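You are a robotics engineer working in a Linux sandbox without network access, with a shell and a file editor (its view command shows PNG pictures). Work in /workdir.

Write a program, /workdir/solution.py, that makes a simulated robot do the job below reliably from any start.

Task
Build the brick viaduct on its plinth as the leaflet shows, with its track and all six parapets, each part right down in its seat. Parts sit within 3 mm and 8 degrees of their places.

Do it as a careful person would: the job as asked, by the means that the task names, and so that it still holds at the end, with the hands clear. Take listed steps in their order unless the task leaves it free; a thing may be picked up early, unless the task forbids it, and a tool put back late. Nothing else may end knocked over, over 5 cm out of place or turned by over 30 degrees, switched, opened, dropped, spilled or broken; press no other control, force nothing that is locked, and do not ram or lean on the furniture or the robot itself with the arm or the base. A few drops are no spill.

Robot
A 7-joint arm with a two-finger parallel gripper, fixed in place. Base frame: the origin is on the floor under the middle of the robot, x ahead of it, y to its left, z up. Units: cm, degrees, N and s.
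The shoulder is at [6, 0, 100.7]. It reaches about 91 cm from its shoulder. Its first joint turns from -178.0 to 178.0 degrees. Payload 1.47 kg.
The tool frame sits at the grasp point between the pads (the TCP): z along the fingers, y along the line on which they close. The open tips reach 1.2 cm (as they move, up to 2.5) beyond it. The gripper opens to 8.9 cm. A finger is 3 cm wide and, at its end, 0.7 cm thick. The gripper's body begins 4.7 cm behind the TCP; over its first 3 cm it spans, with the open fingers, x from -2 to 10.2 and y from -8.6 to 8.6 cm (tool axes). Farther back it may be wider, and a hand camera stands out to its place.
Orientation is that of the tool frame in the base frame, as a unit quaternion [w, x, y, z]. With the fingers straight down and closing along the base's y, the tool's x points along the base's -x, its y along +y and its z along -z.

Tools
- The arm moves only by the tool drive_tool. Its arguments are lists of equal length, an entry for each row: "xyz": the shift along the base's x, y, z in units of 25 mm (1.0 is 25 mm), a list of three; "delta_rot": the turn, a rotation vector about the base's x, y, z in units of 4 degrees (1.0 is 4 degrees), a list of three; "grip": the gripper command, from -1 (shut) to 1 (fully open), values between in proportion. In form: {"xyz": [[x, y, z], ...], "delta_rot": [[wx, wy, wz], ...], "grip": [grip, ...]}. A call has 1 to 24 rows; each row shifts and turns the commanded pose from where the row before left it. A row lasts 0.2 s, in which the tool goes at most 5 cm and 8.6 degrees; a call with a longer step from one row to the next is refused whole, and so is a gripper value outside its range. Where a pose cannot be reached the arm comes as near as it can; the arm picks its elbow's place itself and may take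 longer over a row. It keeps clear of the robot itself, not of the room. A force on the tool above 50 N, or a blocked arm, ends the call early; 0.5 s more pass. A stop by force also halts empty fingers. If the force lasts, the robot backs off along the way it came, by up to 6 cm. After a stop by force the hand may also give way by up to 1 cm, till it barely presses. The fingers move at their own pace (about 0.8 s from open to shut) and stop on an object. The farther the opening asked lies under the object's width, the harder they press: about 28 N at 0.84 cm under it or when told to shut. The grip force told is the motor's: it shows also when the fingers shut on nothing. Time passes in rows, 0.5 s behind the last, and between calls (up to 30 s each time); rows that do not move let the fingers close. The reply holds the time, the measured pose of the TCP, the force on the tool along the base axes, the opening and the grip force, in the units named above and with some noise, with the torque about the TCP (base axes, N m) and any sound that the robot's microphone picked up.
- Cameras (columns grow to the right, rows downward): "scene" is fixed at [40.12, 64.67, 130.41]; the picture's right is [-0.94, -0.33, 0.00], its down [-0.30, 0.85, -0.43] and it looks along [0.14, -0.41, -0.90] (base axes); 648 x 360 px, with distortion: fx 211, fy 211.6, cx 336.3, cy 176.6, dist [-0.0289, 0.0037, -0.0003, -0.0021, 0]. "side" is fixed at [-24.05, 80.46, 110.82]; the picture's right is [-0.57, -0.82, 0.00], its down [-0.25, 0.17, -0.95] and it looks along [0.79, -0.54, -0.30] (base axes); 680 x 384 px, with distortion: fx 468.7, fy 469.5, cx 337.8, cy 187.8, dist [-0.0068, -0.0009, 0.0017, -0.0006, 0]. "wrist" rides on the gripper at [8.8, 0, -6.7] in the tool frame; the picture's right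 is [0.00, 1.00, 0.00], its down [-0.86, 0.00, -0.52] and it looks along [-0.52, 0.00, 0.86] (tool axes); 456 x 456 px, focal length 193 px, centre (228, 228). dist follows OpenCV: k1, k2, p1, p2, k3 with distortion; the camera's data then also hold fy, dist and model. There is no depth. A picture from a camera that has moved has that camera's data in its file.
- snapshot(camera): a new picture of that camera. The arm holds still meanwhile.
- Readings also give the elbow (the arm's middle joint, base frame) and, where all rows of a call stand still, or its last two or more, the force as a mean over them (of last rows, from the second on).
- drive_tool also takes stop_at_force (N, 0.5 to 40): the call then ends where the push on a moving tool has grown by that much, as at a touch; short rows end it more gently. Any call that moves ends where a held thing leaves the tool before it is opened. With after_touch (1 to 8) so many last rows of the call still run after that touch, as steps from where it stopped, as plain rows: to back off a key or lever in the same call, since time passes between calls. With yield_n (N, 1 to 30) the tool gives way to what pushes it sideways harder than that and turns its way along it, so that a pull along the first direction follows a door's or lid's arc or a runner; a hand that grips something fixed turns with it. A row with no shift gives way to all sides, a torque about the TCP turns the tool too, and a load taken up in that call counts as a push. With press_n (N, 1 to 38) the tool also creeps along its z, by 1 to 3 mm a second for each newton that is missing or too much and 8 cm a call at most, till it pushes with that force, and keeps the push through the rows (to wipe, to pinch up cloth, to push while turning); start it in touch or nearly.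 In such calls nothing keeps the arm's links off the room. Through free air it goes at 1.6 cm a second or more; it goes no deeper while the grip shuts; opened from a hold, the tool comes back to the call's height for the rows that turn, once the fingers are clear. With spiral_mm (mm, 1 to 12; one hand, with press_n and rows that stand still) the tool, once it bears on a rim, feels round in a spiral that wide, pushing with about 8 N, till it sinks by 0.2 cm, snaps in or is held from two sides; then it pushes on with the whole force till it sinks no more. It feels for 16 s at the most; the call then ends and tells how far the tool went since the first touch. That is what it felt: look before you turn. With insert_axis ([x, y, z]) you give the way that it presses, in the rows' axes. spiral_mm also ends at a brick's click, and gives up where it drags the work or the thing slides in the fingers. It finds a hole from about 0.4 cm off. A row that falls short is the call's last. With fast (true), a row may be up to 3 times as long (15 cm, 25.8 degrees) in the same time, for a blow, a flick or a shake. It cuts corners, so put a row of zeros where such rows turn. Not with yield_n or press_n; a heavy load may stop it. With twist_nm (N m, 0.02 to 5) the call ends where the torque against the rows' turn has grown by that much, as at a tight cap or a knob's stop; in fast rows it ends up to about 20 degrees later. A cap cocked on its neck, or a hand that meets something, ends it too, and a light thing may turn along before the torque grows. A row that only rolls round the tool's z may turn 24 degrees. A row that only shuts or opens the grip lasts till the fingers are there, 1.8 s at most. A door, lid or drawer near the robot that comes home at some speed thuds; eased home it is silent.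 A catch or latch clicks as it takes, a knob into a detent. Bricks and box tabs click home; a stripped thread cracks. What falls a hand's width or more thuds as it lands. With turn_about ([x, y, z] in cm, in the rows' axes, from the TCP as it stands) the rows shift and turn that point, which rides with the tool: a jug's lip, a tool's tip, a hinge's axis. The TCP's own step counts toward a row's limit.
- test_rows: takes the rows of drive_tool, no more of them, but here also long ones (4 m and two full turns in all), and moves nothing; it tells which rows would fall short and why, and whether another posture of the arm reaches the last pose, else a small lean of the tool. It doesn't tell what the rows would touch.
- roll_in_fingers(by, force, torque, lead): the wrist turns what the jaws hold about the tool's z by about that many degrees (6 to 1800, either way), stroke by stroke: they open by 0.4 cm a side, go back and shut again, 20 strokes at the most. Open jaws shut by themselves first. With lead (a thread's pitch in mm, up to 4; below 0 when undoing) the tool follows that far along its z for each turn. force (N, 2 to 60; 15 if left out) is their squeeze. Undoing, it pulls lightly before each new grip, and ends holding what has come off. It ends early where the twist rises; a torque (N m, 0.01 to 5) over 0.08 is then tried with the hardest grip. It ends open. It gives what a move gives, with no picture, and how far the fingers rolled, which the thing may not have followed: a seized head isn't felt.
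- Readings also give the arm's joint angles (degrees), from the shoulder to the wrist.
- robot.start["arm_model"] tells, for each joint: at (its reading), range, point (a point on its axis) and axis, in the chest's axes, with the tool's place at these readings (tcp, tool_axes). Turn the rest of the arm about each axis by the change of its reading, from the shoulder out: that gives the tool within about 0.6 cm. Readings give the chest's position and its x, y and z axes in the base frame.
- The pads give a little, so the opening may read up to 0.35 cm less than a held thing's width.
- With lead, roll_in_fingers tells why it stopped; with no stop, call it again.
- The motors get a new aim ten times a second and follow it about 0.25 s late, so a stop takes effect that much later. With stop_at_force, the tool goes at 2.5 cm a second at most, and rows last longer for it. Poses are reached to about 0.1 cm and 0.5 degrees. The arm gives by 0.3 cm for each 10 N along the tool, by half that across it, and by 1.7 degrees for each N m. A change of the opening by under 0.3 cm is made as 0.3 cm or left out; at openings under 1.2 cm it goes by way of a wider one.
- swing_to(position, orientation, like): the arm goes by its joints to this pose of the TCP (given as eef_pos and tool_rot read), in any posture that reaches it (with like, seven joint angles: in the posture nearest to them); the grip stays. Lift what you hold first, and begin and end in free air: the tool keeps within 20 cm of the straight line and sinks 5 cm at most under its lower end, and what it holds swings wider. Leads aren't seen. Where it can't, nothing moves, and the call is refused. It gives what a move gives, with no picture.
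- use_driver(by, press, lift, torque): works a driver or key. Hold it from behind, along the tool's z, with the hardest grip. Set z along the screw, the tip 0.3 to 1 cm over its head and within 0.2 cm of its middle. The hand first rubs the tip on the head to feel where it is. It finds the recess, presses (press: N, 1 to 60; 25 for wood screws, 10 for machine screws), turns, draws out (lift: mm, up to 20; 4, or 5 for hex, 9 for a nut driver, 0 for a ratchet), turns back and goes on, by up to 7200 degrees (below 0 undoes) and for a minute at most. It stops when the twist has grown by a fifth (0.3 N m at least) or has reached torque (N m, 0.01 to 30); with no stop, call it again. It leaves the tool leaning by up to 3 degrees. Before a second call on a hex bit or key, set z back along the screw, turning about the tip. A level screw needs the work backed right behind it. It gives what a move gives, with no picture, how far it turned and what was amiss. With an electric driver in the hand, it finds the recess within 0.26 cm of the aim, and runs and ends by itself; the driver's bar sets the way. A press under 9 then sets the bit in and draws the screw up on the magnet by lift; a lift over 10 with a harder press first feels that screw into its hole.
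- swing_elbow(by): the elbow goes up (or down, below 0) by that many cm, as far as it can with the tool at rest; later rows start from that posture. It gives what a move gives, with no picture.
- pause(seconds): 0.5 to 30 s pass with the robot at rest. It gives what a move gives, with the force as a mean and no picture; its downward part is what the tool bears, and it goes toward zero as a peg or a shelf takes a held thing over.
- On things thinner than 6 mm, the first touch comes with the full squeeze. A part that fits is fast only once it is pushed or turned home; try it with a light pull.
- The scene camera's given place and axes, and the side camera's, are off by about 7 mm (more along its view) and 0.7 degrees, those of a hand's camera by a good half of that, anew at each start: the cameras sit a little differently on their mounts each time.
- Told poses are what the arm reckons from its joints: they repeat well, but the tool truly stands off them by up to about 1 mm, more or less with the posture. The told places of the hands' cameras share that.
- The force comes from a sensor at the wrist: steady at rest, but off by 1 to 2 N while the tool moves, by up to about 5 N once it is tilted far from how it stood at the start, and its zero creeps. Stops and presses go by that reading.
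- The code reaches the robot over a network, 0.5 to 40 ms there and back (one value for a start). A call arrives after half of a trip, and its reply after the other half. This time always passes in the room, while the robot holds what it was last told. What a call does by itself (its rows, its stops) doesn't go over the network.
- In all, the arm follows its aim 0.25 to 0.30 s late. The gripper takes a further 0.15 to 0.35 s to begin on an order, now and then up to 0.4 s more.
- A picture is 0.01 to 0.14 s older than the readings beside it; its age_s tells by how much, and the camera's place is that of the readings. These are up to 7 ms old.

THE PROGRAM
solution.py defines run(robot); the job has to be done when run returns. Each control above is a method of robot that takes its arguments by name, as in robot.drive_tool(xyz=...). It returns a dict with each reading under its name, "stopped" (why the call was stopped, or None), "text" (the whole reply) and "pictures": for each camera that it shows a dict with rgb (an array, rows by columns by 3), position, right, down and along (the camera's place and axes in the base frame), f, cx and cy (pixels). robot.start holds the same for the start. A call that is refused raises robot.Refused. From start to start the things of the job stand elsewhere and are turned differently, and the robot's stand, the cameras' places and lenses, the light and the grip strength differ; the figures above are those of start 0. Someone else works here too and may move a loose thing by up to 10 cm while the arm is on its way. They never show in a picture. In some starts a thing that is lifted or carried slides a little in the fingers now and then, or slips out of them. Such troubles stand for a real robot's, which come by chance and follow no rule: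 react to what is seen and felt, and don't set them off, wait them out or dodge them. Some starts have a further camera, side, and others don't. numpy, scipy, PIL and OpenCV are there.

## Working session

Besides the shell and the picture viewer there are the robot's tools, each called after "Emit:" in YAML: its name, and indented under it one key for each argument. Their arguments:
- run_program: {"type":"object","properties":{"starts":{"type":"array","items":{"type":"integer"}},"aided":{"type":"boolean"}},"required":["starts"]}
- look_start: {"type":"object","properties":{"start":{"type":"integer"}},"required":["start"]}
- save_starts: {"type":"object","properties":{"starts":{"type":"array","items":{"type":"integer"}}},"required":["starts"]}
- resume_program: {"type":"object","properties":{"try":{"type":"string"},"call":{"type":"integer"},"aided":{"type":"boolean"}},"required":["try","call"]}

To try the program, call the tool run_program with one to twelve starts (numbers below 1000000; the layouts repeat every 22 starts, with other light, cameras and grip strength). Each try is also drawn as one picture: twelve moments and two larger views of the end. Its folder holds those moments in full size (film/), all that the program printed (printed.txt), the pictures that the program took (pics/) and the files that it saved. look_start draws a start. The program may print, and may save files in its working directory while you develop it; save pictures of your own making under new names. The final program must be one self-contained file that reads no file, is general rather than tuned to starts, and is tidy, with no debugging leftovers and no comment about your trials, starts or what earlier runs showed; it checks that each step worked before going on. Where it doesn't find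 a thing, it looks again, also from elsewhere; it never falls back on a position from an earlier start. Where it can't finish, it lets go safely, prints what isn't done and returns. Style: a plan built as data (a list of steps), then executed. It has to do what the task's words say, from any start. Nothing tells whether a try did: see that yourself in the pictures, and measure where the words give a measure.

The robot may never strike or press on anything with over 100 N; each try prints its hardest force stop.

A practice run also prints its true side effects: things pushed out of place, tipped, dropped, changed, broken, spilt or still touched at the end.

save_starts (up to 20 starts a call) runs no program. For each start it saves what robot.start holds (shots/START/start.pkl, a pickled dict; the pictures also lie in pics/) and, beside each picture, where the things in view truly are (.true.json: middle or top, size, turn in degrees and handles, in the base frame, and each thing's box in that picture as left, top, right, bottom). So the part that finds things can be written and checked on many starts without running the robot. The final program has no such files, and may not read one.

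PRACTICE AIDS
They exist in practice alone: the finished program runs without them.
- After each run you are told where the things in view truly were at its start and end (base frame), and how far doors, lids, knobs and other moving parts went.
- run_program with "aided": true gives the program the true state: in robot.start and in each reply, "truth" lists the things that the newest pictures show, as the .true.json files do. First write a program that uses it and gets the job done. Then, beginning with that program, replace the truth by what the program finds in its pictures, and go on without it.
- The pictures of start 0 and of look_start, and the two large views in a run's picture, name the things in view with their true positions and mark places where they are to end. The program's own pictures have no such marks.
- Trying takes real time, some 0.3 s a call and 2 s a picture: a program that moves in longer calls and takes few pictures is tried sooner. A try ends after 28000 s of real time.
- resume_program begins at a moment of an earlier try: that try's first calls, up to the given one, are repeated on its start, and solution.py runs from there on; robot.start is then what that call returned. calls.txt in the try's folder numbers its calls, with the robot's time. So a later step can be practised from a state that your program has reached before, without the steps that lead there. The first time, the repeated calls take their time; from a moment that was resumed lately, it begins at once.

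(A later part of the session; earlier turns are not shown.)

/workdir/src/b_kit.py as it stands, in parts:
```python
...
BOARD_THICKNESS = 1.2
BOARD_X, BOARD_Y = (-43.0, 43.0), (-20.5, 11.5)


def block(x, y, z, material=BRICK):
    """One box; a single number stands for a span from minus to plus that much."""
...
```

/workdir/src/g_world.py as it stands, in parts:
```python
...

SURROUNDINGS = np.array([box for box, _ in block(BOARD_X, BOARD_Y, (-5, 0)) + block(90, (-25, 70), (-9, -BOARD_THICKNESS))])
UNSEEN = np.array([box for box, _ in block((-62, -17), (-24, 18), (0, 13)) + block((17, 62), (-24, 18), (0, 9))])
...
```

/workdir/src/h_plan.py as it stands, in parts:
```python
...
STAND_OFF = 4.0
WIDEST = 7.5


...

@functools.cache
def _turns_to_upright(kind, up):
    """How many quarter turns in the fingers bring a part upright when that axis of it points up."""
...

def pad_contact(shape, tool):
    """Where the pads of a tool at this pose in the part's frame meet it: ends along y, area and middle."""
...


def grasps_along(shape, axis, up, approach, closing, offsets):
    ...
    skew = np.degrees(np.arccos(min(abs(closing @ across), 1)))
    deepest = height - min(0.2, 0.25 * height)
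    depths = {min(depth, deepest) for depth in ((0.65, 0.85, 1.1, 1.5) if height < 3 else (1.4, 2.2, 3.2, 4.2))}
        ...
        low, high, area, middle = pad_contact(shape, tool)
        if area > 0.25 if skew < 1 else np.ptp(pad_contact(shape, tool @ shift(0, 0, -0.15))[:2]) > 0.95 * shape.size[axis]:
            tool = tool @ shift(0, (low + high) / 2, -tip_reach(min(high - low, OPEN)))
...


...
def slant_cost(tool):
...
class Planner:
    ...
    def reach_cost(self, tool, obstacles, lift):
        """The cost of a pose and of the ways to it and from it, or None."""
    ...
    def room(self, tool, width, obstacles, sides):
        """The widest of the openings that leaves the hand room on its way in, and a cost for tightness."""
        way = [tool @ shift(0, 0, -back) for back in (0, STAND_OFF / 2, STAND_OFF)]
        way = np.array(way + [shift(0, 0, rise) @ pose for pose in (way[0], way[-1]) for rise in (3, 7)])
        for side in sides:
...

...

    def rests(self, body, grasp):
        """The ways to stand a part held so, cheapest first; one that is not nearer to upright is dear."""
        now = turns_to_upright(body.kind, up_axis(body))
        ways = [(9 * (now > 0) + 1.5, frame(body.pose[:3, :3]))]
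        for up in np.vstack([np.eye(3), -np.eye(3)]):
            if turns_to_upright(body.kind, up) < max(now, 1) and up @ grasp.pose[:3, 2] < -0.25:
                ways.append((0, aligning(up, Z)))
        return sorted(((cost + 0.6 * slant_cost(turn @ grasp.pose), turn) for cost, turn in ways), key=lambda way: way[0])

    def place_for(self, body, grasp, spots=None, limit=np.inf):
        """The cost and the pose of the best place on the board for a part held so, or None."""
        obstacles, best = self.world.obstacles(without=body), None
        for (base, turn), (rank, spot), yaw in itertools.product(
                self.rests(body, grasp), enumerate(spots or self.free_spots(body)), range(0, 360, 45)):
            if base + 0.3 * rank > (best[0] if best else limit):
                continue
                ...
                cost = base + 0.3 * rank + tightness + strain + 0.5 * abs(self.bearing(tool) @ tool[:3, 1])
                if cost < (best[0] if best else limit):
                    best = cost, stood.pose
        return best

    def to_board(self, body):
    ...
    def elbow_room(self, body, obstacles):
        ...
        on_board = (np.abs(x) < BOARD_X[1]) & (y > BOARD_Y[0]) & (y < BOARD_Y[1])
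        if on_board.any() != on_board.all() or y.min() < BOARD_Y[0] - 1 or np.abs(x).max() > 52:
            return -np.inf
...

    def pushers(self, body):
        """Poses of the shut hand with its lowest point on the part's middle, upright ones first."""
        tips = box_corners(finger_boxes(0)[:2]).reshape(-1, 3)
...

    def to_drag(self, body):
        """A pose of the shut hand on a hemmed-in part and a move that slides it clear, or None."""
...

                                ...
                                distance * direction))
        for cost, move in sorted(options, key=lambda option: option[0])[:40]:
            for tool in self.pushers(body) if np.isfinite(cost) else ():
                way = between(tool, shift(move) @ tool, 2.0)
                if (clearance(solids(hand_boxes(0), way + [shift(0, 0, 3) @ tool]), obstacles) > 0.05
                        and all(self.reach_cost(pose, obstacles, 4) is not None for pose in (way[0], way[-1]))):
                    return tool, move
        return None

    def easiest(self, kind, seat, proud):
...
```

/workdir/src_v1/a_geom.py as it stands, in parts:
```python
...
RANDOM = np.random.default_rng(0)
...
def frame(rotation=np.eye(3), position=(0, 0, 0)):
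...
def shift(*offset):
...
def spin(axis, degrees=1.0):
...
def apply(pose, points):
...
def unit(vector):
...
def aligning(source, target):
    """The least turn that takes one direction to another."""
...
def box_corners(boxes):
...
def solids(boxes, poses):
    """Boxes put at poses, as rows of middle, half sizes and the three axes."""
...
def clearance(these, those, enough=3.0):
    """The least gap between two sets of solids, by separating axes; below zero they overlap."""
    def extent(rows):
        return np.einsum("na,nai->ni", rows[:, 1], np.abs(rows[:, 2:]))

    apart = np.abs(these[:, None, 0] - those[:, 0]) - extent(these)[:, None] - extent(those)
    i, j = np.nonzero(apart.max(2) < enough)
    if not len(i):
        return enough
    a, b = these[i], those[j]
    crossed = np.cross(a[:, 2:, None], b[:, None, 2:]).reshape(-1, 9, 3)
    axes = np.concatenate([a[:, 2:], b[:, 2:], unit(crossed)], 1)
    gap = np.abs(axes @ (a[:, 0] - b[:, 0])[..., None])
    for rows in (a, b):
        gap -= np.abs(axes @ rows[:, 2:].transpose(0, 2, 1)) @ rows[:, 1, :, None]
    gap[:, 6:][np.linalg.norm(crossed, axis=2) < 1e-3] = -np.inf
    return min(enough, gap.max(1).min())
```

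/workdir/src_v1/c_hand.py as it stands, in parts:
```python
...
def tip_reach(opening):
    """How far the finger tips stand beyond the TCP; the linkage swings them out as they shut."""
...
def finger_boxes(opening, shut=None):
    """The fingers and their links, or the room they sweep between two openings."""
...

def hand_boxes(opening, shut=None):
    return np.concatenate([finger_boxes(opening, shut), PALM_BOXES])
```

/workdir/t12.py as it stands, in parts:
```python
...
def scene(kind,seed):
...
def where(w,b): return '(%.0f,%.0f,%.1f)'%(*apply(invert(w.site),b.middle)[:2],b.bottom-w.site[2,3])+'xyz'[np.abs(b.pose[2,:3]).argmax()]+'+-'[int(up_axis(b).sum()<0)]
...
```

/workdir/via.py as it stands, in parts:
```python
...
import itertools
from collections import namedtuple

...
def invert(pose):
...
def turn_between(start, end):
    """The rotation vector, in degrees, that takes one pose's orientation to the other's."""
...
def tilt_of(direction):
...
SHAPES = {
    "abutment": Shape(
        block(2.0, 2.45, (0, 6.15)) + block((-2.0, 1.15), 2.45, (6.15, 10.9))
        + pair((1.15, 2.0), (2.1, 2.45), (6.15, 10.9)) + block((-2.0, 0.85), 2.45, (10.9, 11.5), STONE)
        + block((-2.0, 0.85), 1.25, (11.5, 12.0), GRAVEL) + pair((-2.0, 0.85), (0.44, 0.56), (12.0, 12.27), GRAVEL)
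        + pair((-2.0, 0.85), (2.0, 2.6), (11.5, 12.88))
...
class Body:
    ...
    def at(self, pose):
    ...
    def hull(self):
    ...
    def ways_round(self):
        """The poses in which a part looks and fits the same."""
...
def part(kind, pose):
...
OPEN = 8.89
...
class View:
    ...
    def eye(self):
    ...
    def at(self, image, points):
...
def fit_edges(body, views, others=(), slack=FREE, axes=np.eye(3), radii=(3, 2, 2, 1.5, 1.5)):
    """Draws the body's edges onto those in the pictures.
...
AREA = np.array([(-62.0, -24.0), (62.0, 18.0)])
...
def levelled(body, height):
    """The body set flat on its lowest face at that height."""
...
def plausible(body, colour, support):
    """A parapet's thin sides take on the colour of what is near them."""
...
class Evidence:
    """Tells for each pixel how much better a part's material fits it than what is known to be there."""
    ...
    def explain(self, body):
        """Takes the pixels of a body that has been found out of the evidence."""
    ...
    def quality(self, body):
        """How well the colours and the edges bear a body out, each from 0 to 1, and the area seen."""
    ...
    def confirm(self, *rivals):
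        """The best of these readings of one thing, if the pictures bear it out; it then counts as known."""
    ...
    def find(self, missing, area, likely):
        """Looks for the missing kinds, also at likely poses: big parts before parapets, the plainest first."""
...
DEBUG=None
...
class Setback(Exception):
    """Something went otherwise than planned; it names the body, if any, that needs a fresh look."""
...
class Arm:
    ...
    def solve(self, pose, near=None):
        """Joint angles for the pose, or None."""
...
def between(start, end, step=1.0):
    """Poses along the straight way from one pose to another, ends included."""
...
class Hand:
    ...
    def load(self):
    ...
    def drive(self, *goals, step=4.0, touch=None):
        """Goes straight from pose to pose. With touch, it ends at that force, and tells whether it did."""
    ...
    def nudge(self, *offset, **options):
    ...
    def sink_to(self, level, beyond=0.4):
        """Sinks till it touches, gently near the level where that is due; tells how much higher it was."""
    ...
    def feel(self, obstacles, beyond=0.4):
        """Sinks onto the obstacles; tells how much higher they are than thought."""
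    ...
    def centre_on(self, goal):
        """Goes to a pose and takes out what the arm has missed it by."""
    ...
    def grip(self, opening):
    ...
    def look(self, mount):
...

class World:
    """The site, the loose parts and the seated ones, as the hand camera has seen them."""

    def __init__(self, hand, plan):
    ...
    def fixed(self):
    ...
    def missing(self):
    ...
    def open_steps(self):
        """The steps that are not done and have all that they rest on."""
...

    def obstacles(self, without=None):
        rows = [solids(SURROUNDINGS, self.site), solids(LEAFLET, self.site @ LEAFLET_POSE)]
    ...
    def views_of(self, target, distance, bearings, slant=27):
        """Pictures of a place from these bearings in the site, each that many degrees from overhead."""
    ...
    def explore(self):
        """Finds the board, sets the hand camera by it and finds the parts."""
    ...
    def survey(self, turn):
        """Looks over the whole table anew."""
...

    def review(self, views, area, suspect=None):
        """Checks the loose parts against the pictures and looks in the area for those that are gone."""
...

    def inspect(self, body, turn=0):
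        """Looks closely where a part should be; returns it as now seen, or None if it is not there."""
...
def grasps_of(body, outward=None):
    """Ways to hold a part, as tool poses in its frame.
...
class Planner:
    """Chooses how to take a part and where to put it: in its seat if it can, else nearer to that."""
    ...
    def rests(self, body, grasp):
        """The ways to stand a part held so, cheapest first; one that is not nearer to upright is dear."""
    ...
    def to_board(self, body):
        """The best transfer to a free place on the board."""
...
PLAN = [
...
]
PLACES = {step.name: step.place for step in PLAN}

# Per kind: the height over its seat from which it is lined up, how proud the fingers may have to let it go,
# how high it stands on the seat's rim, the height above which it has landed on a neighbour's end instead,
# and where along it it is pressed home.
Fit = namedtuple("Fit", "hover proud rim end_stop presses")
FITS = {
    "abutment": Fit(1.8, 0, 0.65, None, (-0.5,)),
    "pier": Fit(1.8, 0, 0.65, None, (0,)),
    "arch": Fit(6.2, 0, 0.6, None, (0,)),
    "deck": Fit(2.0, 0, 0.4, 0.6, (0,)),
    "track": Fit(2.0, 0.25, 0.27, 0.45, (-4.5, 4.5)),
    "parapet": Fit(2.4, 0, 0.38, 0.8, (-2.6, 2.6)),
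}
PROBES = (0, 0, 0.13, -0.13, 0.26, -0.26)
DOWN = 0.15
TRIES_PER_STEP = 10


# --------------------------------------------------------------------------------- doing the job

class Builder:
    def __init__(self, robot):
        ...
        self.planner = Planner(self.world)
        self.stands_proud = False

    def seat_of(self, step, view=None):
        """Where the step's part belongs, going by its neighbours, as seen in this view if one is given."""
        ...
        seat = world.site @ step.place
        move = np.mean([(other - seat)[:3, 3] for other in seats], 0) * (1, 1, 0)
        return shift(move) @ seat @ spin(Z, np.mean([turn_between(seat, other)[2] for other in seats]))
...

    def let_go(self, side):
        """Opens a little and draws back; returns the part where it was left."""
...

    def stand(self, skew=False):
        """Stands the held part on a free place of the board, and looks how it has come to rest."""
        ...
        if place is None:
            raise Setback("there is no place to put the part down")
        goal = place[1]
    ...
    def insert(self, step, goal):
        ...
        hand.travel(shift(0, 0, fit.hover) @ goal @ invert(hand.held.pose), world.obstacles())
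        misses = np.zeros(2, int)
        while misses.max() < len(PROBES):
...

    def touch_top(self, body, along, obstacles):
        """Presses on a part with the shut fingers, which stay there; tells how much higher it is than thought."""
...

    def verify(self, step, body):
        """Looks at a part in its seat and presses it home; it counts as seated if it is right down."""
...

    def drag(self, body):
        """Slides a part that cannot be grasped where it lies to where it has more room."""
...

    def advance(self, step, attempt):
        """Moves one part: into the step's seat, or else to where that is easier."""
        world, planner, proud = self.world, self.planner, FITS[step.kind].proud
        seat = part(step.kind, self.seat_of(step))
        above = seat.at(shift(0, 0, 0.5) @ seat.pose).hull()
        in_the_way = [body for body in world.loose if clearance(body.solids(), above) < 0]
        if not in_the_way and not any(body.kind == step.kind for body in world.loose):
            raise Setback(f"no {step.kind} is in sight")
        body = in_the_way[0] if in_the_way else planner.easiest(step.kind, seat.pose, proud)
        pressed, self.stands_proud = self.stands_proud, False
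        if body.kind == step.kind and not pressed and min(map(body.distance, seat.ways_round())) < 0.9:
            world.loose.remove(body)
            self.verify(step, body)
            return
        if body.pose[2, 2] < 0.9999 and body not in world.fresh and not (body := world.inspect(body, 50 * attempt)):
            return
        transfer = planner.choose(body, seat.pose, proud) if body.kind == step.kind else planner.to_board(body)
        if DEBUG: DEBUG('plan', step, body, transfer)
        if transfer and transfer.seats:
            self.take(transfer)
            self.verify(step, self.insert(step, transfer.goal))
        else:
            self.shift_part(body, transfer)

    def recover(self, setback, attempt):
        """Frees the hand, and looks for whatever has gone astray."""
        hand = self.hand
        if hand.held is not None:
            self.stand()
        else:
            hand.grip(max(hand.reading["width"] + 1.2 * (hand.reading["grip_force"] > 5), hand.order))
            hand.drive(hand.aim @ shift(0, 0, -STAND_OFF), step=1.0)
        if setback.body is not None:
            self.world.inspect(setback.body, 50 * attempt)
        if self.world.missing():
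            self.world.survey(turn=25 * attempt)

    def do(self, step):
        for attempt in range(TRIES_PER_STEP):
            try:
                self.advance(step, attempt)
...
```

```bash
cd /workdir; python - <<'E'
import re
def sub(f,a,b):
    s=open(f).read(); assert s.count(a)==1,(f,a,s.count(a)); open(f,'w').write(s.replace(a,b))
sub('src/a_geom.py','''    def extent(rows):
        return np.einsum("na,nai->ni", rows[:, 1], np.abs(rows[:, 2:]))

    apart = np.abs(these[:, None, 0] - those[:, 0]) - extent(these)[:, None] - extent(those)
    i, j = np.nonzero(apart.max(2) < enough)
    if not len(i):
        return enough
    a, b = these[i], those[j]
    crossed = np.cross(a[:, 2:, None], b[:, None, 2:]).reshape(-1, 9, 3)
    axes = np.concatenate([a[:, 2:], b[:, 2:], unit(crossed)], 1)
    gap = np.abs(axes @ (a[:, 0] - b[:, 0])[..., None])
    for rows in (a, b):
        gap -= np.abs(axes @ rows[:, 2:].transpose(0, 2, 1)) @ rows[:, 1, :, None]
    gap[:, 6:][np.linalg.norm(crossed, axis=2) < 1e-3] = -np.inf
    return min(enough, gap.max(1).min())
''','''    def bounds(rows, margin):
        extent = np.einsum("na,nai->in", rows[:, 1], np.abs(rows[:, 2:])) + margin
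        return np.ascontiguousarray([rows[:, 0].T - extent, rows[:, 0].T + extent])

    def gap_along(axes):
        gap = np.abs(axes @ (a[:, 0] - b[:, 0])[..., None])
        for rows in (a, b):
            gap -= np.abs(axes @ rows[:, 2:].transpose(0, 2, 1)) @ rows[:, 1, :, None]
        return gap[..., 0]

    (low, high), (other_low, other_high) = bounds(these, enough)[..., None], bounds(those, 0)[:, :, None]
    i, j = np.nonzero(((low < other_high) & (high > other_low)).all(0))
    a, b = these[i], those[j]
    gaps = gap_along(np.concatenate([a[:, 2:], b[:, 2:]], 1)).max(1)
    a, b, gaps = (rows[gaps < enough] for rows in (a, b, gaps))
    if not len(gaps):
        return enough
    crossed = np.cross(a[:, 2:, None], b[:, None, 2:]).reshape(-1, 9, 3)
    skew = np.where(np.linalg.norm(crossed, axis=2) > 1e-3, gap_along(unit(crossed)), -np.inf)
    return min(enough, np.maximum(gaps, skew.max(1)).min())
''')
sub('src/c_hand.py','''def hand_boxes(opening''','''@functools.cache
def hand_boxes(opening''')
sub('src/h_plan.py',open('src/h_plan.py').read().split('WIDEST = 7.5\n')[1].split('def pad_contact')[0],'''

def quarter_turns(kind, up):
    """The axes of a part that can come to point up instead of this one, by a quarter turn in the fingers."""
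    return [sign * np.cross(axis, up) for axis in np.eye(3)[SHAPES[kind].size < WIDEST] if axis @ up == 0
            for sign in (1, -1)]


@functools.cache
def turns_to_upright(kind, *up):
    reached, turns = [np.array(up)], 0
    while not any(direction[2] == 1 for direction in reached):
        reached, turns = [after for before in reached for after in quarter_turns(kind, before)], turns + 1
    return turns


def up_axis(body, leave_out=None):
    """The part's own axis, with its sign, that points up the most."""
    up = body.pose[2, :3] * (np.arange(3) != leave_out)
    return np.sign(up) * (np.arange(3) == np.abs(up).argmax())


''')
sub('src/h_plan.py','''        now = turns_to_upright(body.kind, up_axis(body))''','''        now = turns_to_upright(body.kind, *up_axis(body))''')
sub('src/h_plan.py','''if turns_to_upright(body.kind, up) < max(now, 1)''','''if turns_to_upright(body.kind, *up) < max(now, 1)''')
sub('src/h_plan.py','''        if area > 0.25 if skew < 1 else''','''        if area > 0.08 if skew < 1 else''')
sub('src/h_plan.py','''    deepest = height - min(0.2, 0.25 * height)''','''    deepest = height - min(0.2, 0.25 * height)''')
sub('src/h_plan.py','''        way = [tool @ shift(0, 0, -back) for back in (0, STAND_OFF / 2, STAND_OFF)]
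''','''        if clearance(solids(hand_boxes(max(width + 2 * sides[-1], 1.3), width), tool), obstacles, 0.2) < 0.1:
            return None, None
        way = [tool @ shift(0, 0, -back) for back in (0, STAND_OFF / 2, STAND_OFF)]
''')
sub('src/h_plan.py','''    def place_for(''','''    def can_go_on(self, body, obstacles):
        """Whether a part that is stood so is upright, or can be taken for its next quarter turn."""
        up = up_axis(body)
        now = turns_to_upright(body.kind, *up)
        for after in quarter_turns(body.kind, up):
            across = np.cross(up, after)
            if turns_to_upright(body.kind, *after) < now:
                tip = body.shape.middle + (up + after) * (body.shape.size / 2 - 0.3)
                tool = body.pose @ frame(np.column_stack([unit(up - after), across, -unit(up + after)]), tip)
                width = body.shape.size @ np.abs(across)
                for pose in (tool @ spin(Z, side) @ shift(0, 0, -tip_reach(width)) for side in (0, 180)):
                    if self.room(pose, width, obstacles, (0.6,))[0] and self.reach_cost(pose, obstacles, 5) is not None:
                        return True
        return now == 0

    def place_for(''')
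sub('src/h_plan.py','''                if cost < (best[0] if best else limit):
                    best = cost, stood.pose
        return best
''','''                if cost < limit:
                    cost += 3 * (not self.can_go_on(stood, obstacles)) + 0.3 * RANDOM.random()
                if cost < limit:
                    limit, best = cost, (cost, stood.pose)
        return best
''')
sub('src/h_plan.py','''            if base + 0.3 * rank > (best[0] if best else limit):''','''            if base + 0.3 * rank > limit - 0.3:''')
sub('src/h_plan.py',open('src/h_plan.py').read().split('    def pushers(self, body):\n')[1].split('    def to_drag')[0],'''        """Poses of the shut hand with its lowest point on the part, upright and central ones first."""
        tips = box_corners(finger_boxes(0)[:2]).reshape(-1, 3)
        axis = (body.shape.size * (1 - body.pose[2, :3] ** 2)).argmax()
        length = body.pose[:3, axis] * body.shape.size[axis]
        heading = np.degrees(np.arctan2(length[1], length[0]))
        top = body.middle + Z * (body.shape.size @ np.abs(up_axis(body))) / 2
        leans = [np.eye(4)] + [spin(apply(spin(Z, heading + way), X), tilt)
                               for tilt in (20, 38) for way in range(0, 360, 90)]
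        for offset, lean, roll in itertools.product((0, 0.35, -0.35), leans, (0, 180, 90, 270)):
            turn = lean @ spin(Z, heading + roll) @ spin(X, 180)
            points = apply(turn, tips)
            yield shift(top + offset * length - points[points[:, 2] < points[:, 2].min() + 0.2].mean(0)) @ turn

''')
sub('src/h_plan.py','''        for cost, move in sorted(options, key=lambda option: option[0])[:40]:
            for tool in self.pushers(body) if np.isfinite(cost) else ():
                way = between(tool, shift(move) @ tool, 2.0)
                if (clearance(solids(hand_boxes(0), way + [shift(0, 0, 3) @ tool]), obstacles) > 0.05
                        and all(self.reach_cost(pose, obstacles, 4) is not None for pose in (way[0], way[-1]))):
                    return tool, move
        return None
''','''        def clear(*poses):
            return (clearance(solids(hand_boxes(0), poses), obstacles, 0.1) > 0.05
                    and self.reach_cost(poses[-1], obstacles, 4) is not None)

        tools = [tool for tool in self.pushers(body) if clear(shift(0, 0, 8) @ tool, shift(0, 0, 3) @ tool, tool)]
        moves = [move for cost, move in sorted(options, key=lambda option: option[0])[:40] if np.isfinite(cost)]
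        return next(((tool, move) for move, tool in itertools.product(moves, tools)
                     if clear(*between(tool, shift(move) @ tool, 2.0))), None)
''')
E
sh mk.sh; export OMP_NUM_THREADS=1 OPENBLAS_NUM_THREADS=1; (timeout 500 python t12.py parapet 0-40 v > o1.txt 2>&1 &  timeout 500 python t12.py arch,pier,abutment 0-25 > o2.txt 2>&1; wait); cut -c1-200 o1.txt o2.txt
```

```text
parapet 0 L19 (5,-20,0.0)y- [8.2 t32>57](-33,-12,0.0)x- seat6 3s
parapet 1 L12 (27,-13,0.7)y- [7.8 t31>58](-33,1,0.0)x+ seat6 2s
parapet 2 L19 (11,-20,0.0)y+ [7.1 t46>43](-33,-12,0.0)x- seat7 2s
parapet 3 L19 (9,-12,0.0)y- [8.3 t19>69](-33,-12,0.0)x+ seat7 2s
parapet 4 L18 (15,-13,0.0)z- [4.8 t32>57](-33,-14,0.0)x- [12.7 t32>32](-33,-14,0.0)x- seat6 4s
parapet 5 L18 (26,-3,0.0)y+ [8.2 t32>58](-33,-14,0.0)x- seat6 2s
parapet 6 L12 (41,-5,0.0)y- [8.4 t31>58](-33,1,0.0)x+ seat6 2s
parapet 7 L20 (-0,-9,0.0)y+ [8.0 t19>70](-36,-5,0.0)x+ seat7 2s
parapet 8 L18 (13,-9,0.0)y- [8.2 t20>70](-33,-7,0.0)x+ seat6 2s
parapet 9 L4 (28,-2,0.0)z- [4.6 t32>57](-33,-2,0.0)x+ seat7 2s
parapet 10 L18 (18,-7,0.0)y- [9.2 t19>70](-33,-14,0.0)x- [12.7 t32>32](-33,-14,0.0)x- seat6 3s
parapet 11 L2 (12,-9,0.0)y- [8.1 t32>58](-36,-9,0.0)x+ [12.8 t31>31](-36,-9,0.0)x+ [12.8 t31>32](-36,-9,0.0)x+ seat7 5s
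parapet 12 L13 (4,4,2.2)z- [5.8 t19>69](-33,-2,0.0)x- [11.9 t20>20](-33,-2,0.0)x- seat7 4s
parapet 13 L20 (26,-14,0.7)y- [8.0 t31>57](-36,-5,0.0)x- [12.8 t31>32](-36,-5,0.0)x- [12.8 t32>32](-36,-5,0.0)x- seat6 5s
parapet 14 L2 (-8,-10,0.0)y+ [8.1 t19>69](-36,-9,0.0)x+ seat7 2s
parapet 15 L20 (29,-2,0.0)y+ [8.0 t19>70](-36,-5,0.0)x+ seat7 2s
parapet 16 L12 (39,-2,0.0)y- [8.1 t19>69](-33,1,0.0)x- seat6 2s
parapet 17 L18 (11,-7,0.0)y+ drag t19(10,-9,0.0)y+ [8.1 t20>70](-33,-7,0.0)x+ [12.8 t32>32](-33,-14,0.0)x+ seat6 5s
parapet 18 L20 (26,3,0.0)y- [8.4 t20>70](-36,-5,0.0)x- seat7 2s
parapet 19 L13 (16,2,14.3)y+ [7.5 t19>69](-33,-2,0.0)x+ seat7 2s
parapet 20 L20 (22,4,0.0)y- [17.9 t0>0](-36,-5,0.0)y- [8.0 t20>70](-36,-5,0.0)x- seat7 4s
parapet 21 L3 (17,-12,0.0)y+ [8.4 t20>70](-36,6,0.0)x+ seat6 2s
parapet 22 L18 (26,-4,0.0)y+ [7.8 t20>70](-33,-7,0.0)x+ [12.8 t32>32](-33,-14,0.0)x+ seat6 3s
parapet 23 L1 (12,-10,0.0)y+ [8.0 t20>69](-33,-4,0.0)x+ seat6 2s
parapet 24 L4 (21,3,0.0)y- [19.1 t0>0](-33,-2,0.0)y- [8.4 t19>69](-36,-9,0.0)x+ [12.9 t31>31](-36,-2,0.0)x+ seat6 5s
parapet 25 L12 (11,-12,0.0)y- [8.8 t19>69](-33,1,0.0)x- seat6 2s
parapet 26 L19 (31,-1,0.0)y- [8.2 t20>69](-33,-12,0.0)x+ seat7 2s
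parapet 27 L1 (32,-22,-1.2)y- FAIL 1s
parapet 28 L13 (27,-8,0.7)y- [7.6 t19>69](-33,-2,0.0)x- seat7 2s
parapet 29 L20 (-1,-14,0.0)y+ [8.5 t19>70](-36,-5,0.0)x+ seat7 3s
parapet 30 L1 (27,-2,0.0)y- [8.2 t32>58](-33,-4,0.0)x+ seat6 2s
parapet 31 L12 (33,-13,0.7)y- [7.9 t19>69](-33,1,0.0)x- seat7 2s
parapet 32 L19 (-3,-11,0.0)z- [4.5 t31>58](-33,-12,0.0)x- seat6 3s
parapet 33 L19 (13,-10,0.0)y+ [8.1 t19>69](-33,-12,0.0)x- seat7 2s
parapet 34 L1 (12,-4,2.2)y+ [6.6 t46>44](-33,-4,0.0)x- seat6 2s
parapet 35 L1 (18,9,0.0)y- [8.3 t19>69](-33,-4,0.0)x- seat7 2s
parapet 36 L4 (30,-16,0.7)y+ [8.0 t44>46 skew](-33,-2,0.0)x+ seat7 2s
parapet 37 L2 (10,-10,0.0)y+ [8.5 t31>58](-36,-9,0.0)x+ seat7 3s
parapet 38 L3 (20,-7,0.0)y+ [9.5 t19>69](-36,6,0.0)x- seat6 3s
parapet 39 L20 (25,-0,0.0)y- [8.1 t31>57](-36,-5,0.0)x+ [12.8 t32>32](-36,-5,0.0)x+ [12.8 t32>31](-36,-5,0.0)x+ [12.8 t31>32](-36,-5,0.0)x+ [12.8 t32>32](-36,-5,0.0)x+ [12.8 t32>32](-36,-5,0.0)x+ LOOP
== parapet 38 / 40 118s
arch 3 L19 (1,5,2.2)z- [12.6 t0>0](-33,5,0.0)z- [5.1 t58>32](-36,-2,0.0)x- [3.7 t31>57](-33,5,0.0)z+ seat1 3s
arch 14 L2 (-3,-2,2.2)y- FAIL 1s
== arch 24 / 25 27s
pier 4 L18 (8,-10,0.0)z- [12.6 t31>31](-27,-9,-0.0)z- [12.4 t31>31](-27,-9,-0.0)z- [12.6 t31>31](-27,-9,0.0)z- [12.5 t31>31](-27,-9,0.0)z- [12.6 t31>31](-27,-9,0.0)z- [12.4 t31>31](-27,-9,-0.0)z- LOOP
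pier 9 L4 (6,-4,2.2)z- [13.0 t32>31](-33,6,0.0)z- [12.6 t31>31](-33,6,0.0)z- [12.6 t31>31](-33,6,0.0)z- [12.7 t31>31](-33,6,0.0)z- [12.7 t31>31](-33,6,0.0)z- [12.7 t31>31](-33,6,0.0)z- LOOP 8s
pier 12 L13 (-25,10,0.0)z- [11.7 t20>20](-36,6,0.0)z- [11.7 t20>20](-36,6,0.0)z- [11.8 t20>20](-36,6,0.0)z- [12.9 t32>32](-36,6,0.0)z- [12.9 t32>32](-36,6,0.0)z- [12.9 t32>32](-36,6,0.0)z- LOOP 9s
== pier 22 / 25 42s
abutment 20 L20 (-39,-6,0.0)y+ drag t0(-39,-4,0.0)y+ drag t0(-35,-2,0.0)y+ drag t0(-34,-1,0.0)y+ drag t0(-34,2,0.0)y+ drag t0(-33,3,0.0)y+ drag t0(-32,5,0.0)y+ LOOP 7s
== abutment 24 / 25 28s
```

```bash
cd /workdir; cat > q2.py <<'E'
from t12 import *
import collections
kind,seed,n=sys.argv[1],int(sys.argv[2]),int(sys.argv[3])
s,w,step,b,f=scene(kind,seed); P=Planner(w)
for _ in range(n):
    t=P.to_board(b); w.loose.remove(b); b=levelled(b.at(t.goal),w.site[2,3]); w.loose.append(b)
print(where(w,b),'axes',(invert(w.site)@b.pose)[:3,:3].round(2).tolist(),'robot',apply(invert(w.site),P.arm.points[0]).round())
obs=w.obstacles(without=b); C=collections.Counter()
for g in grasps_of(b):
    tool=b.pose@g.pose
    if P.rests(b,g)[0][0]>8: continue
    tl=(int(round(tilt_of(-tool[:3,2]),-0)),tuple((-tool[:3,2]@w.site[:3,:3])[:2].round(1).tolist()))
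    if not P.room(tool,g.width,obs,(0.35,))[0]: C[tl,'room']+=1
    elif clearance(solids(hand_boxes(g.width + 0.4), tool), b.solids()) < 0.1: C[tl,'own']+=1
    elif P.arm.solve(tool) is None: C[tl,'ik']+=1
    elif P.reach_cost(tool,obs,5) is None: C[tl,'reach']+=1
    else:
        k=(tl,'ok')
        if C[k]<2: print(tl,P.place_for(b,g)[0])
        C[k]+=1
for k in sorted(C): print(k,C[k])
E
python q2.py pier 4 1 | head -50; python q2.py parapet 39 2 | head -40
```

```text
(-27,-9,0.0)z- axes [[-0.01, 1.0, 0.0], [1.0, 0.01, -0.0], [-0.0, 0.0, -1.0]] robot [  5. -50.  26.]
(70, (0.9, 0.0)) 0.968607990123088
(70, (0.9, 0.0)) 0.9126777621370616
(58, (0.8, 0.0)) 1.4974322875278216
(58, (0.8, 0.0)) 1.7603164577211698
(46, (0.7, 0.0)) 2.0221151937220485
(46, (0.7, 0.0)) 1.998511329196004
(46, (-0.7, -0.0)) 2.0837287755882263
(46, (-0.7, -0.0)) 1.973586044588331
(20, (0.3, 0.0)) 6.5843388677137495
(20, (0.3, 0.0)) 6.868624034055976
(20, (-0.3, -0.0)) 7.0795489232278666
(20, (-0.3, -0.0)) 6.660327993551148
(32, (0.5, 0.0)) 5.662894433026505
(32, (0.5, 0.0)) 5.24847240562422
(32, (-0.5, -0.0)) 5.163243677779846
(32, (-0.5, -0.0)) 5.7349328624306235
(44, (0.7, 0.0)) 5.2352792107565485
(44, (0.7, 0.0)) 4.596234822125037
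(44, (-0.7, -0.0)) 4.754131853193371
(44, (-0.7, -0.0)) 5.219744782974254
(20, (0.0, -0.3)) 10.902961561683794
(20, (0.0, -0.3)) 10.884898818326324
(20, (-0.0, 0.3)) 11.037321350526277
(20, (-0.0, 0.3)) 11.05930653191255
(32, (0.0, -0.5)) 11.354507688747534
(32, (0.0, -0.5)) 11.306337716135955
(32, (-0.0, 0.5)) 11.145612624207821
(32, (-0.0, 0.5)) 11.32203169843393
(44, (0.0, -0.7)) 11.858547938569659
(44, (0.0, -0.7)) 11.950030338171862
(44, (-0.0, 0.7)) 11.770654628194421
(44, (-0.0, 0.7)) 11.854122872818436
(70, (0.0, -0.9)) 1.193237962169802
(70, (0.0, -0.9)) 1.2425606586859814
(58, (0.0, -0.8)) 1.5705845123937145
(58, (0.0, -0.8)) 1.7327508775648994
(46, (0.0, -0.7)) 4.980992100916245
(46, (0.0, -0.7)) 2.1007215657131924
((20, (-0.3, -0.0)), 'ok') 34
((20, (-0.3, -0.0)), 'own') 6
((20, (0.0, -0.3)), 'ok') 40
((20, (-0.0, 0.3)), 'ok') 40
((20, (0.3, 0.0)), 'ok') 34
((20, (0.3, 0.0)), 'own') 6
((32, (-0.5, -0.0)), 'ok') 34
((32, (-0.5, -0.0)), 'own') 6
((32, (0.0, -0.5)), 'ok') 40
((32, (-0.0, 0.5)), 'ok') 40
((32, (0.5, 0.0)), 'ok') 34
(-36,-5,0.0)x+ axes [[0.0, -0.0, 1.0], [-0.0, -1.0, -0.0], [1.0, -0.0, -0.0]] robot [-10. -50.  26.]
(46, (0.7, -0.0)) 1.2925064263544552
(46, (0.7, -0.0)) 1.5237547629349772
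(20, (0.3, -0.0)) 11.122115076085365
(20, (0.3, -0.0)) 10.999516125273846
(32, (0.5, -0.0)) 11.509112922617387
(32, (0.5, -0.0)) 11.43112476072475
(44, (0.7, -0.0)) 11.900353172205502
(44, (0.7, -0.0)) 11.887487154280507
((20, (0.3, -0.0)), 'ok') 40
((32, (0.5, -0.0)), 'ok') 40
((44, (0.7, -0.0)), 'ok') 40
((46, (0.7, -0.0)), 'ok') 24
((46, (0.7, -0.0)), 'room') 16
((58, (0.8, -0.0)), 'room') 40
((70, (0.9, -0.0)), 'room') 40
```

```bash
cd /workdir; cat > ed.py <<'E'
def sub(f,a,b):
    f='/workdir/src/'+f; s=open(f).read(); assert s.count(a)==1,(f,a,s.count(a)); open(f,'w').write(s.replace(a,b))
def between(f,a,b,new):
    """replace from the start of a up to the start of b"""
    f='/workdir/src/'+f; s=open(f).read(); assert s.count(a)==1,(f,a,s.count(a)); i=s.index(a); j=s.index(b,i+1) if b else len(s); open(f,'w').write(s[:i]+new+s[j:])
E
python - <<'E'
from ed import *
between('h_plan.py','    def rests(','    def can_go_on','''    def rests(self, body, grasp):
        """The ways to stand a part held so, cheapest first; one that is not nearer to upright is dear."""
        now = turns_to_upright(body.kind, *up_axis(body))
        hand = apply(grasp.pose, box_corners(hand_boxes(grasp.width + 1.2, grasp.width))) - body.shape.middle
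        ways = [(9 * (now > 0) + 1.5, frame(body.pose[:3, :3]))]
        for up in np.vstack([np.eye(3), -np.eye(3)]):
            if (turns_to_upright(body.kind, *up) < max(now, 1) and up @ grasp.pose[:3, 2] < -0.25
                    and (hand @ up).min() > 0.1 - body.shape.size @ np.abs(up) / 2):
                ways.append((0, aligning(up, Z)))
        return sorted(((cost + 0.6 * slant_cost(turn @ grasp.pose), turn) for cost, turn in ways), key=lambda way: way[0])

''')
sub('h_plan.py','y.min() < BOARD_Y[0] - 1 or','y.min() < TABLE_FRONT + 0.8 or')
sub('b_kit.py','''BOARD_X, BOARD_Y = (-43.0, 43.0), (-20.5, 11.5)
''','''BOARD_X, BOARD_Y = (-43.0, 43.0), (-20.5, 11.5)
TABLE_FRONT = -25.0
''')
sub('g_world.py','block(90, (-25, 70)','block(90, (TABLE_FRONT, 70)')
E
grep -n "def aligning" -A5 src/a_geom.py; sh mk.sh; export OMP_NUM_THREADS=1 OPENBLAS_NUM_THREADS=1; (timeout 550 python t12.py parapet 0-100 > o1.txt 2>&1 &  timeout 550 python t12.py arch,pier,abutment,deck,track 0-40 > o2.txt 2>&1; wait); cut -c1-200 o1.txt o2.txt
```

```text
64:def aligning(source, target):
65-    """The least turn that takes one direction to another."""
66-    axis = np.cross(source, target)
67-    return spin(unit(axis), np.degrees(np.arctan2(np.linalg.norm(axis), source @ target)))
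68-
69-
parapet 17 L18 (11,-7,0.0)y+ drag t19(11,-10,0.0)y+ [8.1 t20>70](-33,-7,0.0)x+ [5.2 t46>44](-33,-14,0.0)z+ seat2 2s
parapet 25 L12 (11,-12,0.0)y- [8.6 t43>46](-33,1,0.0)x- [11.5 t0>0](-33,1,0.0)x- [4.7 t46>44](-33,1,0.0)z+ seat2 2s
parapet 45 L20 (11,-12,0.0)y- [19.8 t0>0 skew](-36,-5,0.0)y- [8.1 t44>46 skew](-36,-5,0.0)x- [5.0 t45>43](-36,-5,0.0)z+ seat2 3s
parapet 57 L1 (20,-4,0.0)y- drag t37(28,0,0.0)y- [8.8 t31>58](-33,-4,0.0)x- [5.2 t46>44](-33,-4,0.0)z+ seat2 2s
parapet 74 L2 (6,4,2.2)y+ FAIL 1s
parapet 81 L1 (17,7,0.0)y+ FAIL 1s
parapet 92 L12 (15,-14,0.0)z- [4.5 t32>57](-33,1,0.0)x+ [11.4 t0>0](-33,1,0.0)x+ [4.7 t46>44](-33,1,0.0)z+ seat2 2s
parapet 94 L1 (23,-2,0.0)z- [12.2 t0>0](-33,-4,0.0)z- [4.5 t31>57](-33,-4,0.0)x- [5.1 t46>44](-33,-4,0.0)z+ seat2 3s
== parapet 98 / 100 159s
arch 14 L2 (-3,-2,2.2)y- FAIL 1s
arch 28 L13 (27,4,0.0)z- [11.5 t0>0](-33,6,0.0)z- [3.9 t46>44](-33,6,0.0)x- [3.9 t31>57](-33,6,0.0)z+ seat1 2s
arch 31 L12 (14,5,2.2)y- FAIL 1s
== arch 38 / 40 42s
== pier 40 / 40 36s
abutment 20 L20 (-39,-6,0.0)y+ drag t0(-39,-4,0.0)y+ drag t0(-35,-2,0.0)y+ drag t0(-35,-1,0.0)y+ drag t0(-34,1,0.0)y+ drag t0(-34,-1,0.0)y+ drag t0(-35,-2,0.0)y+ LOOP 7s
abutment 26 L19 (-19,8,0.0)x- FAIL 1s
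abutment 32 L19 (-42,8,0.0)x+ drag t20(-36,-3,0.0)x+ drag t0(-36,-1,0.0)x+ drag t0(-36,-3,0.0)x+ [4.8 t20>69](-36,-2,0.0)z+ seat1 5s
abutment 33 L19 (-33,-3,0.0)y- [17.9 t45>45](-36,-2,0.0)y- [15.5 t0>0](-36,-2,0.0)y- [15.4 t0>0](-36,-2,0.0)y- [15.4 t0>0](-36,-2,0.0)y- [15.4 t0>0](-36,-2,0.0)y- [15.4 t0>0](-36,-2,0.0)y- LOOP 7s
== abutment 37 / 40 45s
deck 0 L19 (-20,-13,0.0)z- [8.6 t20>70](-33,5,0.0)x- [11.5 t0>0](-33,5,0.0)x- [6.2 t45>44](-33,5,0.0)z+ seat2 4s
deck 3 L19 (1,10,0.0)z- [9.4 t32>57](-33,5,0.0)x- [11.7 t0>0](-33,5,0.0)x- [6.3 t45>44](-33,5,0.0)z+ seat2 4s
deck 26 L19 (-24,0,0.0)z- [8.6 t20>70](-33,5,0.0)x- [11.5 t0>0](-33,5,0.0)x- [6.2 t45>44](-33,5,0.0)z+ seat2 4s
deck 30 L1 (-16,-11,0.0)z- [19.2 t19>19](-33,6,0.0)z- [6.1 t43>45](-33,6,-0.0)x+ [6.3 t46>44](-27,1,0.0)z+ seat2 3s
== deck 40 / 40 52s
track 13 L20 (5,3,2.2)y+ FAIL 1s
track 21 L3 (-7,-13,0.0)z- [19.4 t0>0 skew](-36,6,0.0)z- [6.1 t19>70](-36,6,0.0)x+ [11.5 t0>0](-36,6,0.0)x+ seat8 3s
track 35 L1 (-0,7,0.0)y+ FAIL 1s
track 38 L3 (7,-11,0.0)z- [6.5 t32>58](-36,6,0.0)x+ [11.7 t0>0](-36,6,0.0)x+ [11.7 t0>0](-36,6,0.0)x+ seat8 3s
== track 38 / 40 56s
```

```bash
cd /workdir; cp -r src src_v2; python - <<'E'
from ed import *
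between('i_build.py','PLACES = {','# --------------------------------------------------------------------------------- doing','''PLACES = {step.name: step.place for step in PLAN}

# Per kind: the height over its seat from which it is lined up, how proud the fingers may have to let it go,
# how high it stands on the seat's rim, the height above which it has landed on a neighbour's end instead,
# whether it is swept off the rim between the open fingers, and where along it it is pressed home.
Fit = namedtuple("Fit", "hover proud rim end_stop swept presses")
FITS = {
    "abutment": Fit(1.8, 0, 0.65, np.inf, False, (-0.5,)),
    "pier": Fit(1.8, 0, 0.65, np.inf, False, (0,)),
    "arch": Fit(6.2, 0, 0.6, np.inf, False, (0,)),
    "deck": Fit(2.0, 0, 0.4, 0.6, False, (0,)),
    "track": Fit(2.0, 0.25, 0.38, 0.47, True, (-4.5, 4.5)),
    "parapet": Fit(2.4, 0, 0.38, 0.8, False, (-2.6, 2.6)),
}
RIM_PROBES = np.array([(0, 0), (0, 0), (0, 0.12), (0, -0.12), (0.15, 0), (-0.15, 0), (0, 0.24), (0, -0.24)])
END_PROBES = np.array([(0, 0), (0, 0), (0.13, 0), (-0.13, 0), (0.26, 0), (-0.26, 0)])
DOWN = 0.15
TRIES_PER_STEP = 14
ROUNDS = 3


''')
sub('i_build.py','''        self.stands_proud = False

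    def seat_of''','''        self.stands_proud, self.shaken = False, set()

    def seat_of''')
sub('i_build.py','''for other in seats], 0) * (1, 1, 0)''','''for other in seats], 0) * (0.8, 0.8, 0)''')
between('i_build.py','    def let_go(','    def stand(','''    def let_go(self, side, sweep=False):
        """Opens a little and draws back; returns the part where it was left.

        With sweep, the open fingers first push it to and fro, so that it drops off its seat's rim.
        """
        hand = self.hand
        body = hand.load
        hand.grip(max(hand.reading["width"] + 0.1 + 2 * side, 1.3))
        if sweep:
            low = shift(0, 0, -0.2) @ hand.aim
            hand.drive(*(low @ shift(0, y, 0) for y in (0, side + 0.22, -side - 0.2, side + 0.05, 0)), step=0.15)
        hand.drive(hand.aim @ shift(0, 0, -STAND_OFF), step=1.0)
        return body

    def put_down_here(self):
        """Lowers the held part onto whatever is under it, and lets go."""
        self.hand.feel(self.world.obstacles(), beyond=3.0)
        self.world.loose.append(self.let_go(0.6))

''')
sub('i_build.py','''            raise Setback("there is no place to put the part down")''','''            self.put_down_here()
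            raise Setback("there is no good place to put a part down", world.loose[-1])''')
between('i_build.py','        misses = np.zeros(2, int)','    def touch_top','''        on_rim = on_end = 0
        while on_rim < len(RIM_PROBES) and on_end < len(END_PROBES):
            view = hand.look(world.mount)
            self.check_hold(view)
            seat = self.seat_of(step, view)
            tool = seat @ shift(*RIM_PROBES[on_rim] + END_PROBES[on_end], 0) @ flip @ invert(hand.held.pose)
            hover = shift(0, 0, fit.hover) @ tool
            if np.linalg.norm(turn_between(hand.aim, tool)) > 15 or clearance(hand.solids(hover), world.obstacles()) < -0.3:
                break
            hand.centre_on(hover)
            gap = hand.sink_to(tool[2, 3])
            if DEBUG: DEBUG('insert', step, [on_end, on_rim], gap, '', seat)
            if gap < 0.6 * fit.rim or (fit.swept and gap < fit.end_stop):
                return self.let_go(0.4, sweep=gap >= 0.6 * fit.rim)
            on_rim, on_end = on_rim + int(gap <= fit.end_stop), on_end + int(gap > fit.end_stop)
            hand.nudge(0, 0, hover[2, 3] - hand.aim[2, 3], step=1.0)
        raise Setback(f"the {step.name} does not go into its seat", part(step.kind, goal))

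''')
between('i_build.py','    def verify(','    def drag(','''    def press_home(self, step, body):
        """Looks at a part in its seat and presses it; it counts as seated if it is right down."""
        hand, world = self.hand, self.world
        obstacles = np.concatenate([world.obstacles(), body.solids()])
        rises = [self.press(body, along, obstacles) for along in FITS[step.kind].presses]
        hand.nudge(0, 0, 3)
        if DEBUG: DEBUG('judge', step, body, 0, rises)
        if np.abs(rises).max() < DOWN:
            world.seated[step.name] = body
        return max(np.mean(rises), 0)

    def verify(self, step, body):
        """Makes sure that a part in its seat is right down; if not, it counts as loose."""
        hand, world = self.hand, self.world
        body = levelled(body, (world.site @ step.place)[2, 3])
        body, _ = fit_edges(body, [hand.look(world.mount)], world.fixed(), (0.1, 0.1, 0.005, 0.02, 0.02, 0.5),
                            radii=(2.5, 2, 1.5))
        rise = self.press_home(step, body)
        if step.name not in world.seated:
            world.loose.append(body.at(shift(0, 0, rise) @ body.pose))
            self.stands_proud = True
            raise Setback(f"the {step.name} is not down in its seat", world.loose[-1])

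''')
between('i_build.py','    def advance(',None,'''    def advance(self, step, attempt):
        """Moves one part: into the step's seat, or else to where that is easier."""
        world, planner, proud = self.world, self.planner, FITS[step.kind].proud
        seat = part(step.kind, self.seat_of(step))
        above = seat.at(shift(0, 0, 0.5) @ seat.pose).hull()
        in_the_way = [body for body in world.loose if clearance(body.solids(), above) < 0]
        if not in_the_way and step.kind in world.missing() and attempt % 4 == 1:
            self.press_home(step, seat)
            if step.name in world.seated:
                return
        if not in_the_way and not any(body.kind == step.kind for body in world.loose):
            raise Setback(f"no {step.kind} is in sight")
        body = in_the_way[0] if in_the_way else planner.easiest(step.kind, seat.pose, proud)
        pressed, self.stands_proud = self.stands_proud, False
        if (body.kind == step.kind and not pressed and tilt_of(body.pose[:3, 2]) < 7
                and min(map(body.distance, seat.ways_round())) < 0.9):
            world.loose.remove(body)
            self.verify(step, body)
            return
        if body.pose[2, 2] < 0.9999 and body not in world.fresh and not (body := world.inspect(body, 50 * attempt)):
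            return
        transfer = planner.choose(body, seat.pose, proud) if body.kind == step.kind else planner.to_board(body)
        if DEBUG: DEBUG('plan', step, body, transfer)
        if transfer and transfer.seats:
            self.take(transfer)
            self.verify(step, self.insert(step, transfer.goal))
        else:
            self.shift_part(body, transfer)

    def recover(self, setback, attempt):
        """Frees the hand, and looks for whatever has gone astray."""
        hand, world = self.hand, self.world
        if hand.held is not None:
            self.stand()
        else:
            hand.grip(max(hand.reading["width"] + 1.2 * (hand.reading["grip_force"] > 5), hand.order))
            hand.drive(hand.aim @ shift(0, 0, -STAND_OFF), step=1.0)
        if setback.body is not None:
            if clearance(setback.body.hull(), solids(VIADUCT_ROOM, world.site)) < 0:
                self.shaken |= set(world.seated)
            world.inspect(setback.body, 50 * attempt)
        if world.missing():
            world.survey(turn=25 * attempt)

    def carefully(self, action, attempt):
        """Does an action, and clears up after it if it goes wrong; tells whether it went well."""
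        try:
            action()
            return True
        except Setback as first:
            setback = first
        for retry in range(3):
            print(setback)
            try:
                self.recover(setback, attempt + retry)
                break
            except Setback as further:
                setback = further
        if self.hand.held is not None:
            self.put_down_here()
        return False

    def check_over(self, attempt):
        """Looks the viaduct over, and presses once more what something may have fallen on."""
        world = self.world
        self.hand.grip(OPEN)
        world.look_over(turn=30 * attempt)
        for step in world.top_steps():
            if step.name in self.shaken:
                self.shaken.remove(step.name)
                self.verify(step, world.seated.pop(step.name))

    def build(self):
        """Works through the plan, and again through whatever a check then finds amiss."""
        world, tries = self.world, Counter()
        world.explore()
        for attempt in range(ROUNDS):
            while step := next((step for step in world.open_steps() if tries[step.name] < TRIES_PER_STEP), None):
                self.carefully(lambda: self.advance(step, tries[step.name]), tries[step.name])
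                tries[step.name] += 1
            if self.carefully(lambda: self.check_over(attempt), attempt) and not world.open_steps():
                return
            tries = Counter({name: min(count, TRIES_PER_STEP - 4) for name, count in tries.items()})

    def withdraw(self):
        """Lets go of whatever is held, and lifts the open hand clear."""
        hand = self.hand
        if hand.held is not None:
            self.put_down_here()
        hand.drive(*(pose for pose, _ in hand.arm.rise(hand.aim, hand.angles, self.world.site[2, 3] + 26)))
        hand.grip(OPEN)


def run(robot):
    builder = Builder(robot)
    for action in (builder.build, builder.withdraw):
        try:
            action()
        except (Setback, robot.Refused) as trouble:
            print(f"given up: {trouble}")
    left = [step.name for step in PLAN if step.name not in builder.world.seated]
    print("not done: " + ", ".join(left) if left else "the viaduct is built")
''')
sub('a_geom.py','from collections import namedtuple','from collections import Counter, namedtuple')
sub('g_world.py','''

class World:''','''VIADUCT_ROOM = np.array([box for box, _ in block(20, 7, (3, 40))])


class World:''')
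sub('g_world.py','''    def obstacles(self''','''    def top_steps(self):
        """The steps that are done and that nothing rests on."""
        bearing = [name for step in self.plan if step.name in self.seated for name in step.rests_on]
        return [step for step in self.plan if step.name in self.seated and step.name not in bearing]

    def obstacles(self''')
between('g_world.py','    def review(','    def inspect(','''    def look_over(self, turn):
        """Looks at the viaduct from all sides."""
        views = []
        for x, bearings in ((-9, (-100, 180, 100)), (0, (90, -90)), (9, (-80, 0, 80))):
            views += self.views_of(apply(self.site, np.array([x, 0, 12.0])), 19, np.add(bearings, turn), slant=35)
        self.review(views, AREA)

    def review(self, views, area, suspect=None):
        """Checks the parts against the pictures and looks in the area for those that are gone."""
        def belied(body):
            colour, support, seen = evidence.quality(body)
            if DEBUG and body in self.seated.values(): DEBUG('seen', body, round(colour, 2), round(support, 2), round(seen / np.sort(body.shape.size)[1:].prod(), 1))
            return seen > 2 * np.sort(body.shape.size)[1:].prod() and not plausible(body, colour, support)

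        for step in reversed(self.plan):
            if step in self.top_steps() and clearance(self.seated[step.name].hull(), self.room_over(area)) < 0:
                body = self.seated[step.name]
                evidence = Evidence(views, self.site, self.palette, [other for other in self.fixed() if other is not body])
                if belied(body):
                    del self.seated[step.name]
        evidence = Evidence(views, self.site, self.palette, self.fixed())
        before, self.loose = self.loose, []
        for body in sorted(before, key=lambda body: -body.shape.size.prod()):
            if body is suspect or belied(body):
                body = evidence.confirm(body)
            else:
                evidence.explain(body)
            self.loose += [body] * (body is not None)
        seats = [part(step.kind, self.site @ step.place) for step in self.open_steps()]
        self.loose += evidence.find(self.missing(), area, seats)

''')
E
grep -n "def _paint" -B3 src/e_find.py | head; cat > q3.py <<'E'
from rr import *
from via import *
import time
start,log=load('016_start10')
E
```

```text
72-        self.ground = Ground(site, fixed) if grounded else None
73-        self.slots = [part("parapet", site @ shift(x, y, 0.3)) for x in (25.6, 37.4) for y in (-9, -13, -17)]
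74-
75:    def _paint(self, view):
```

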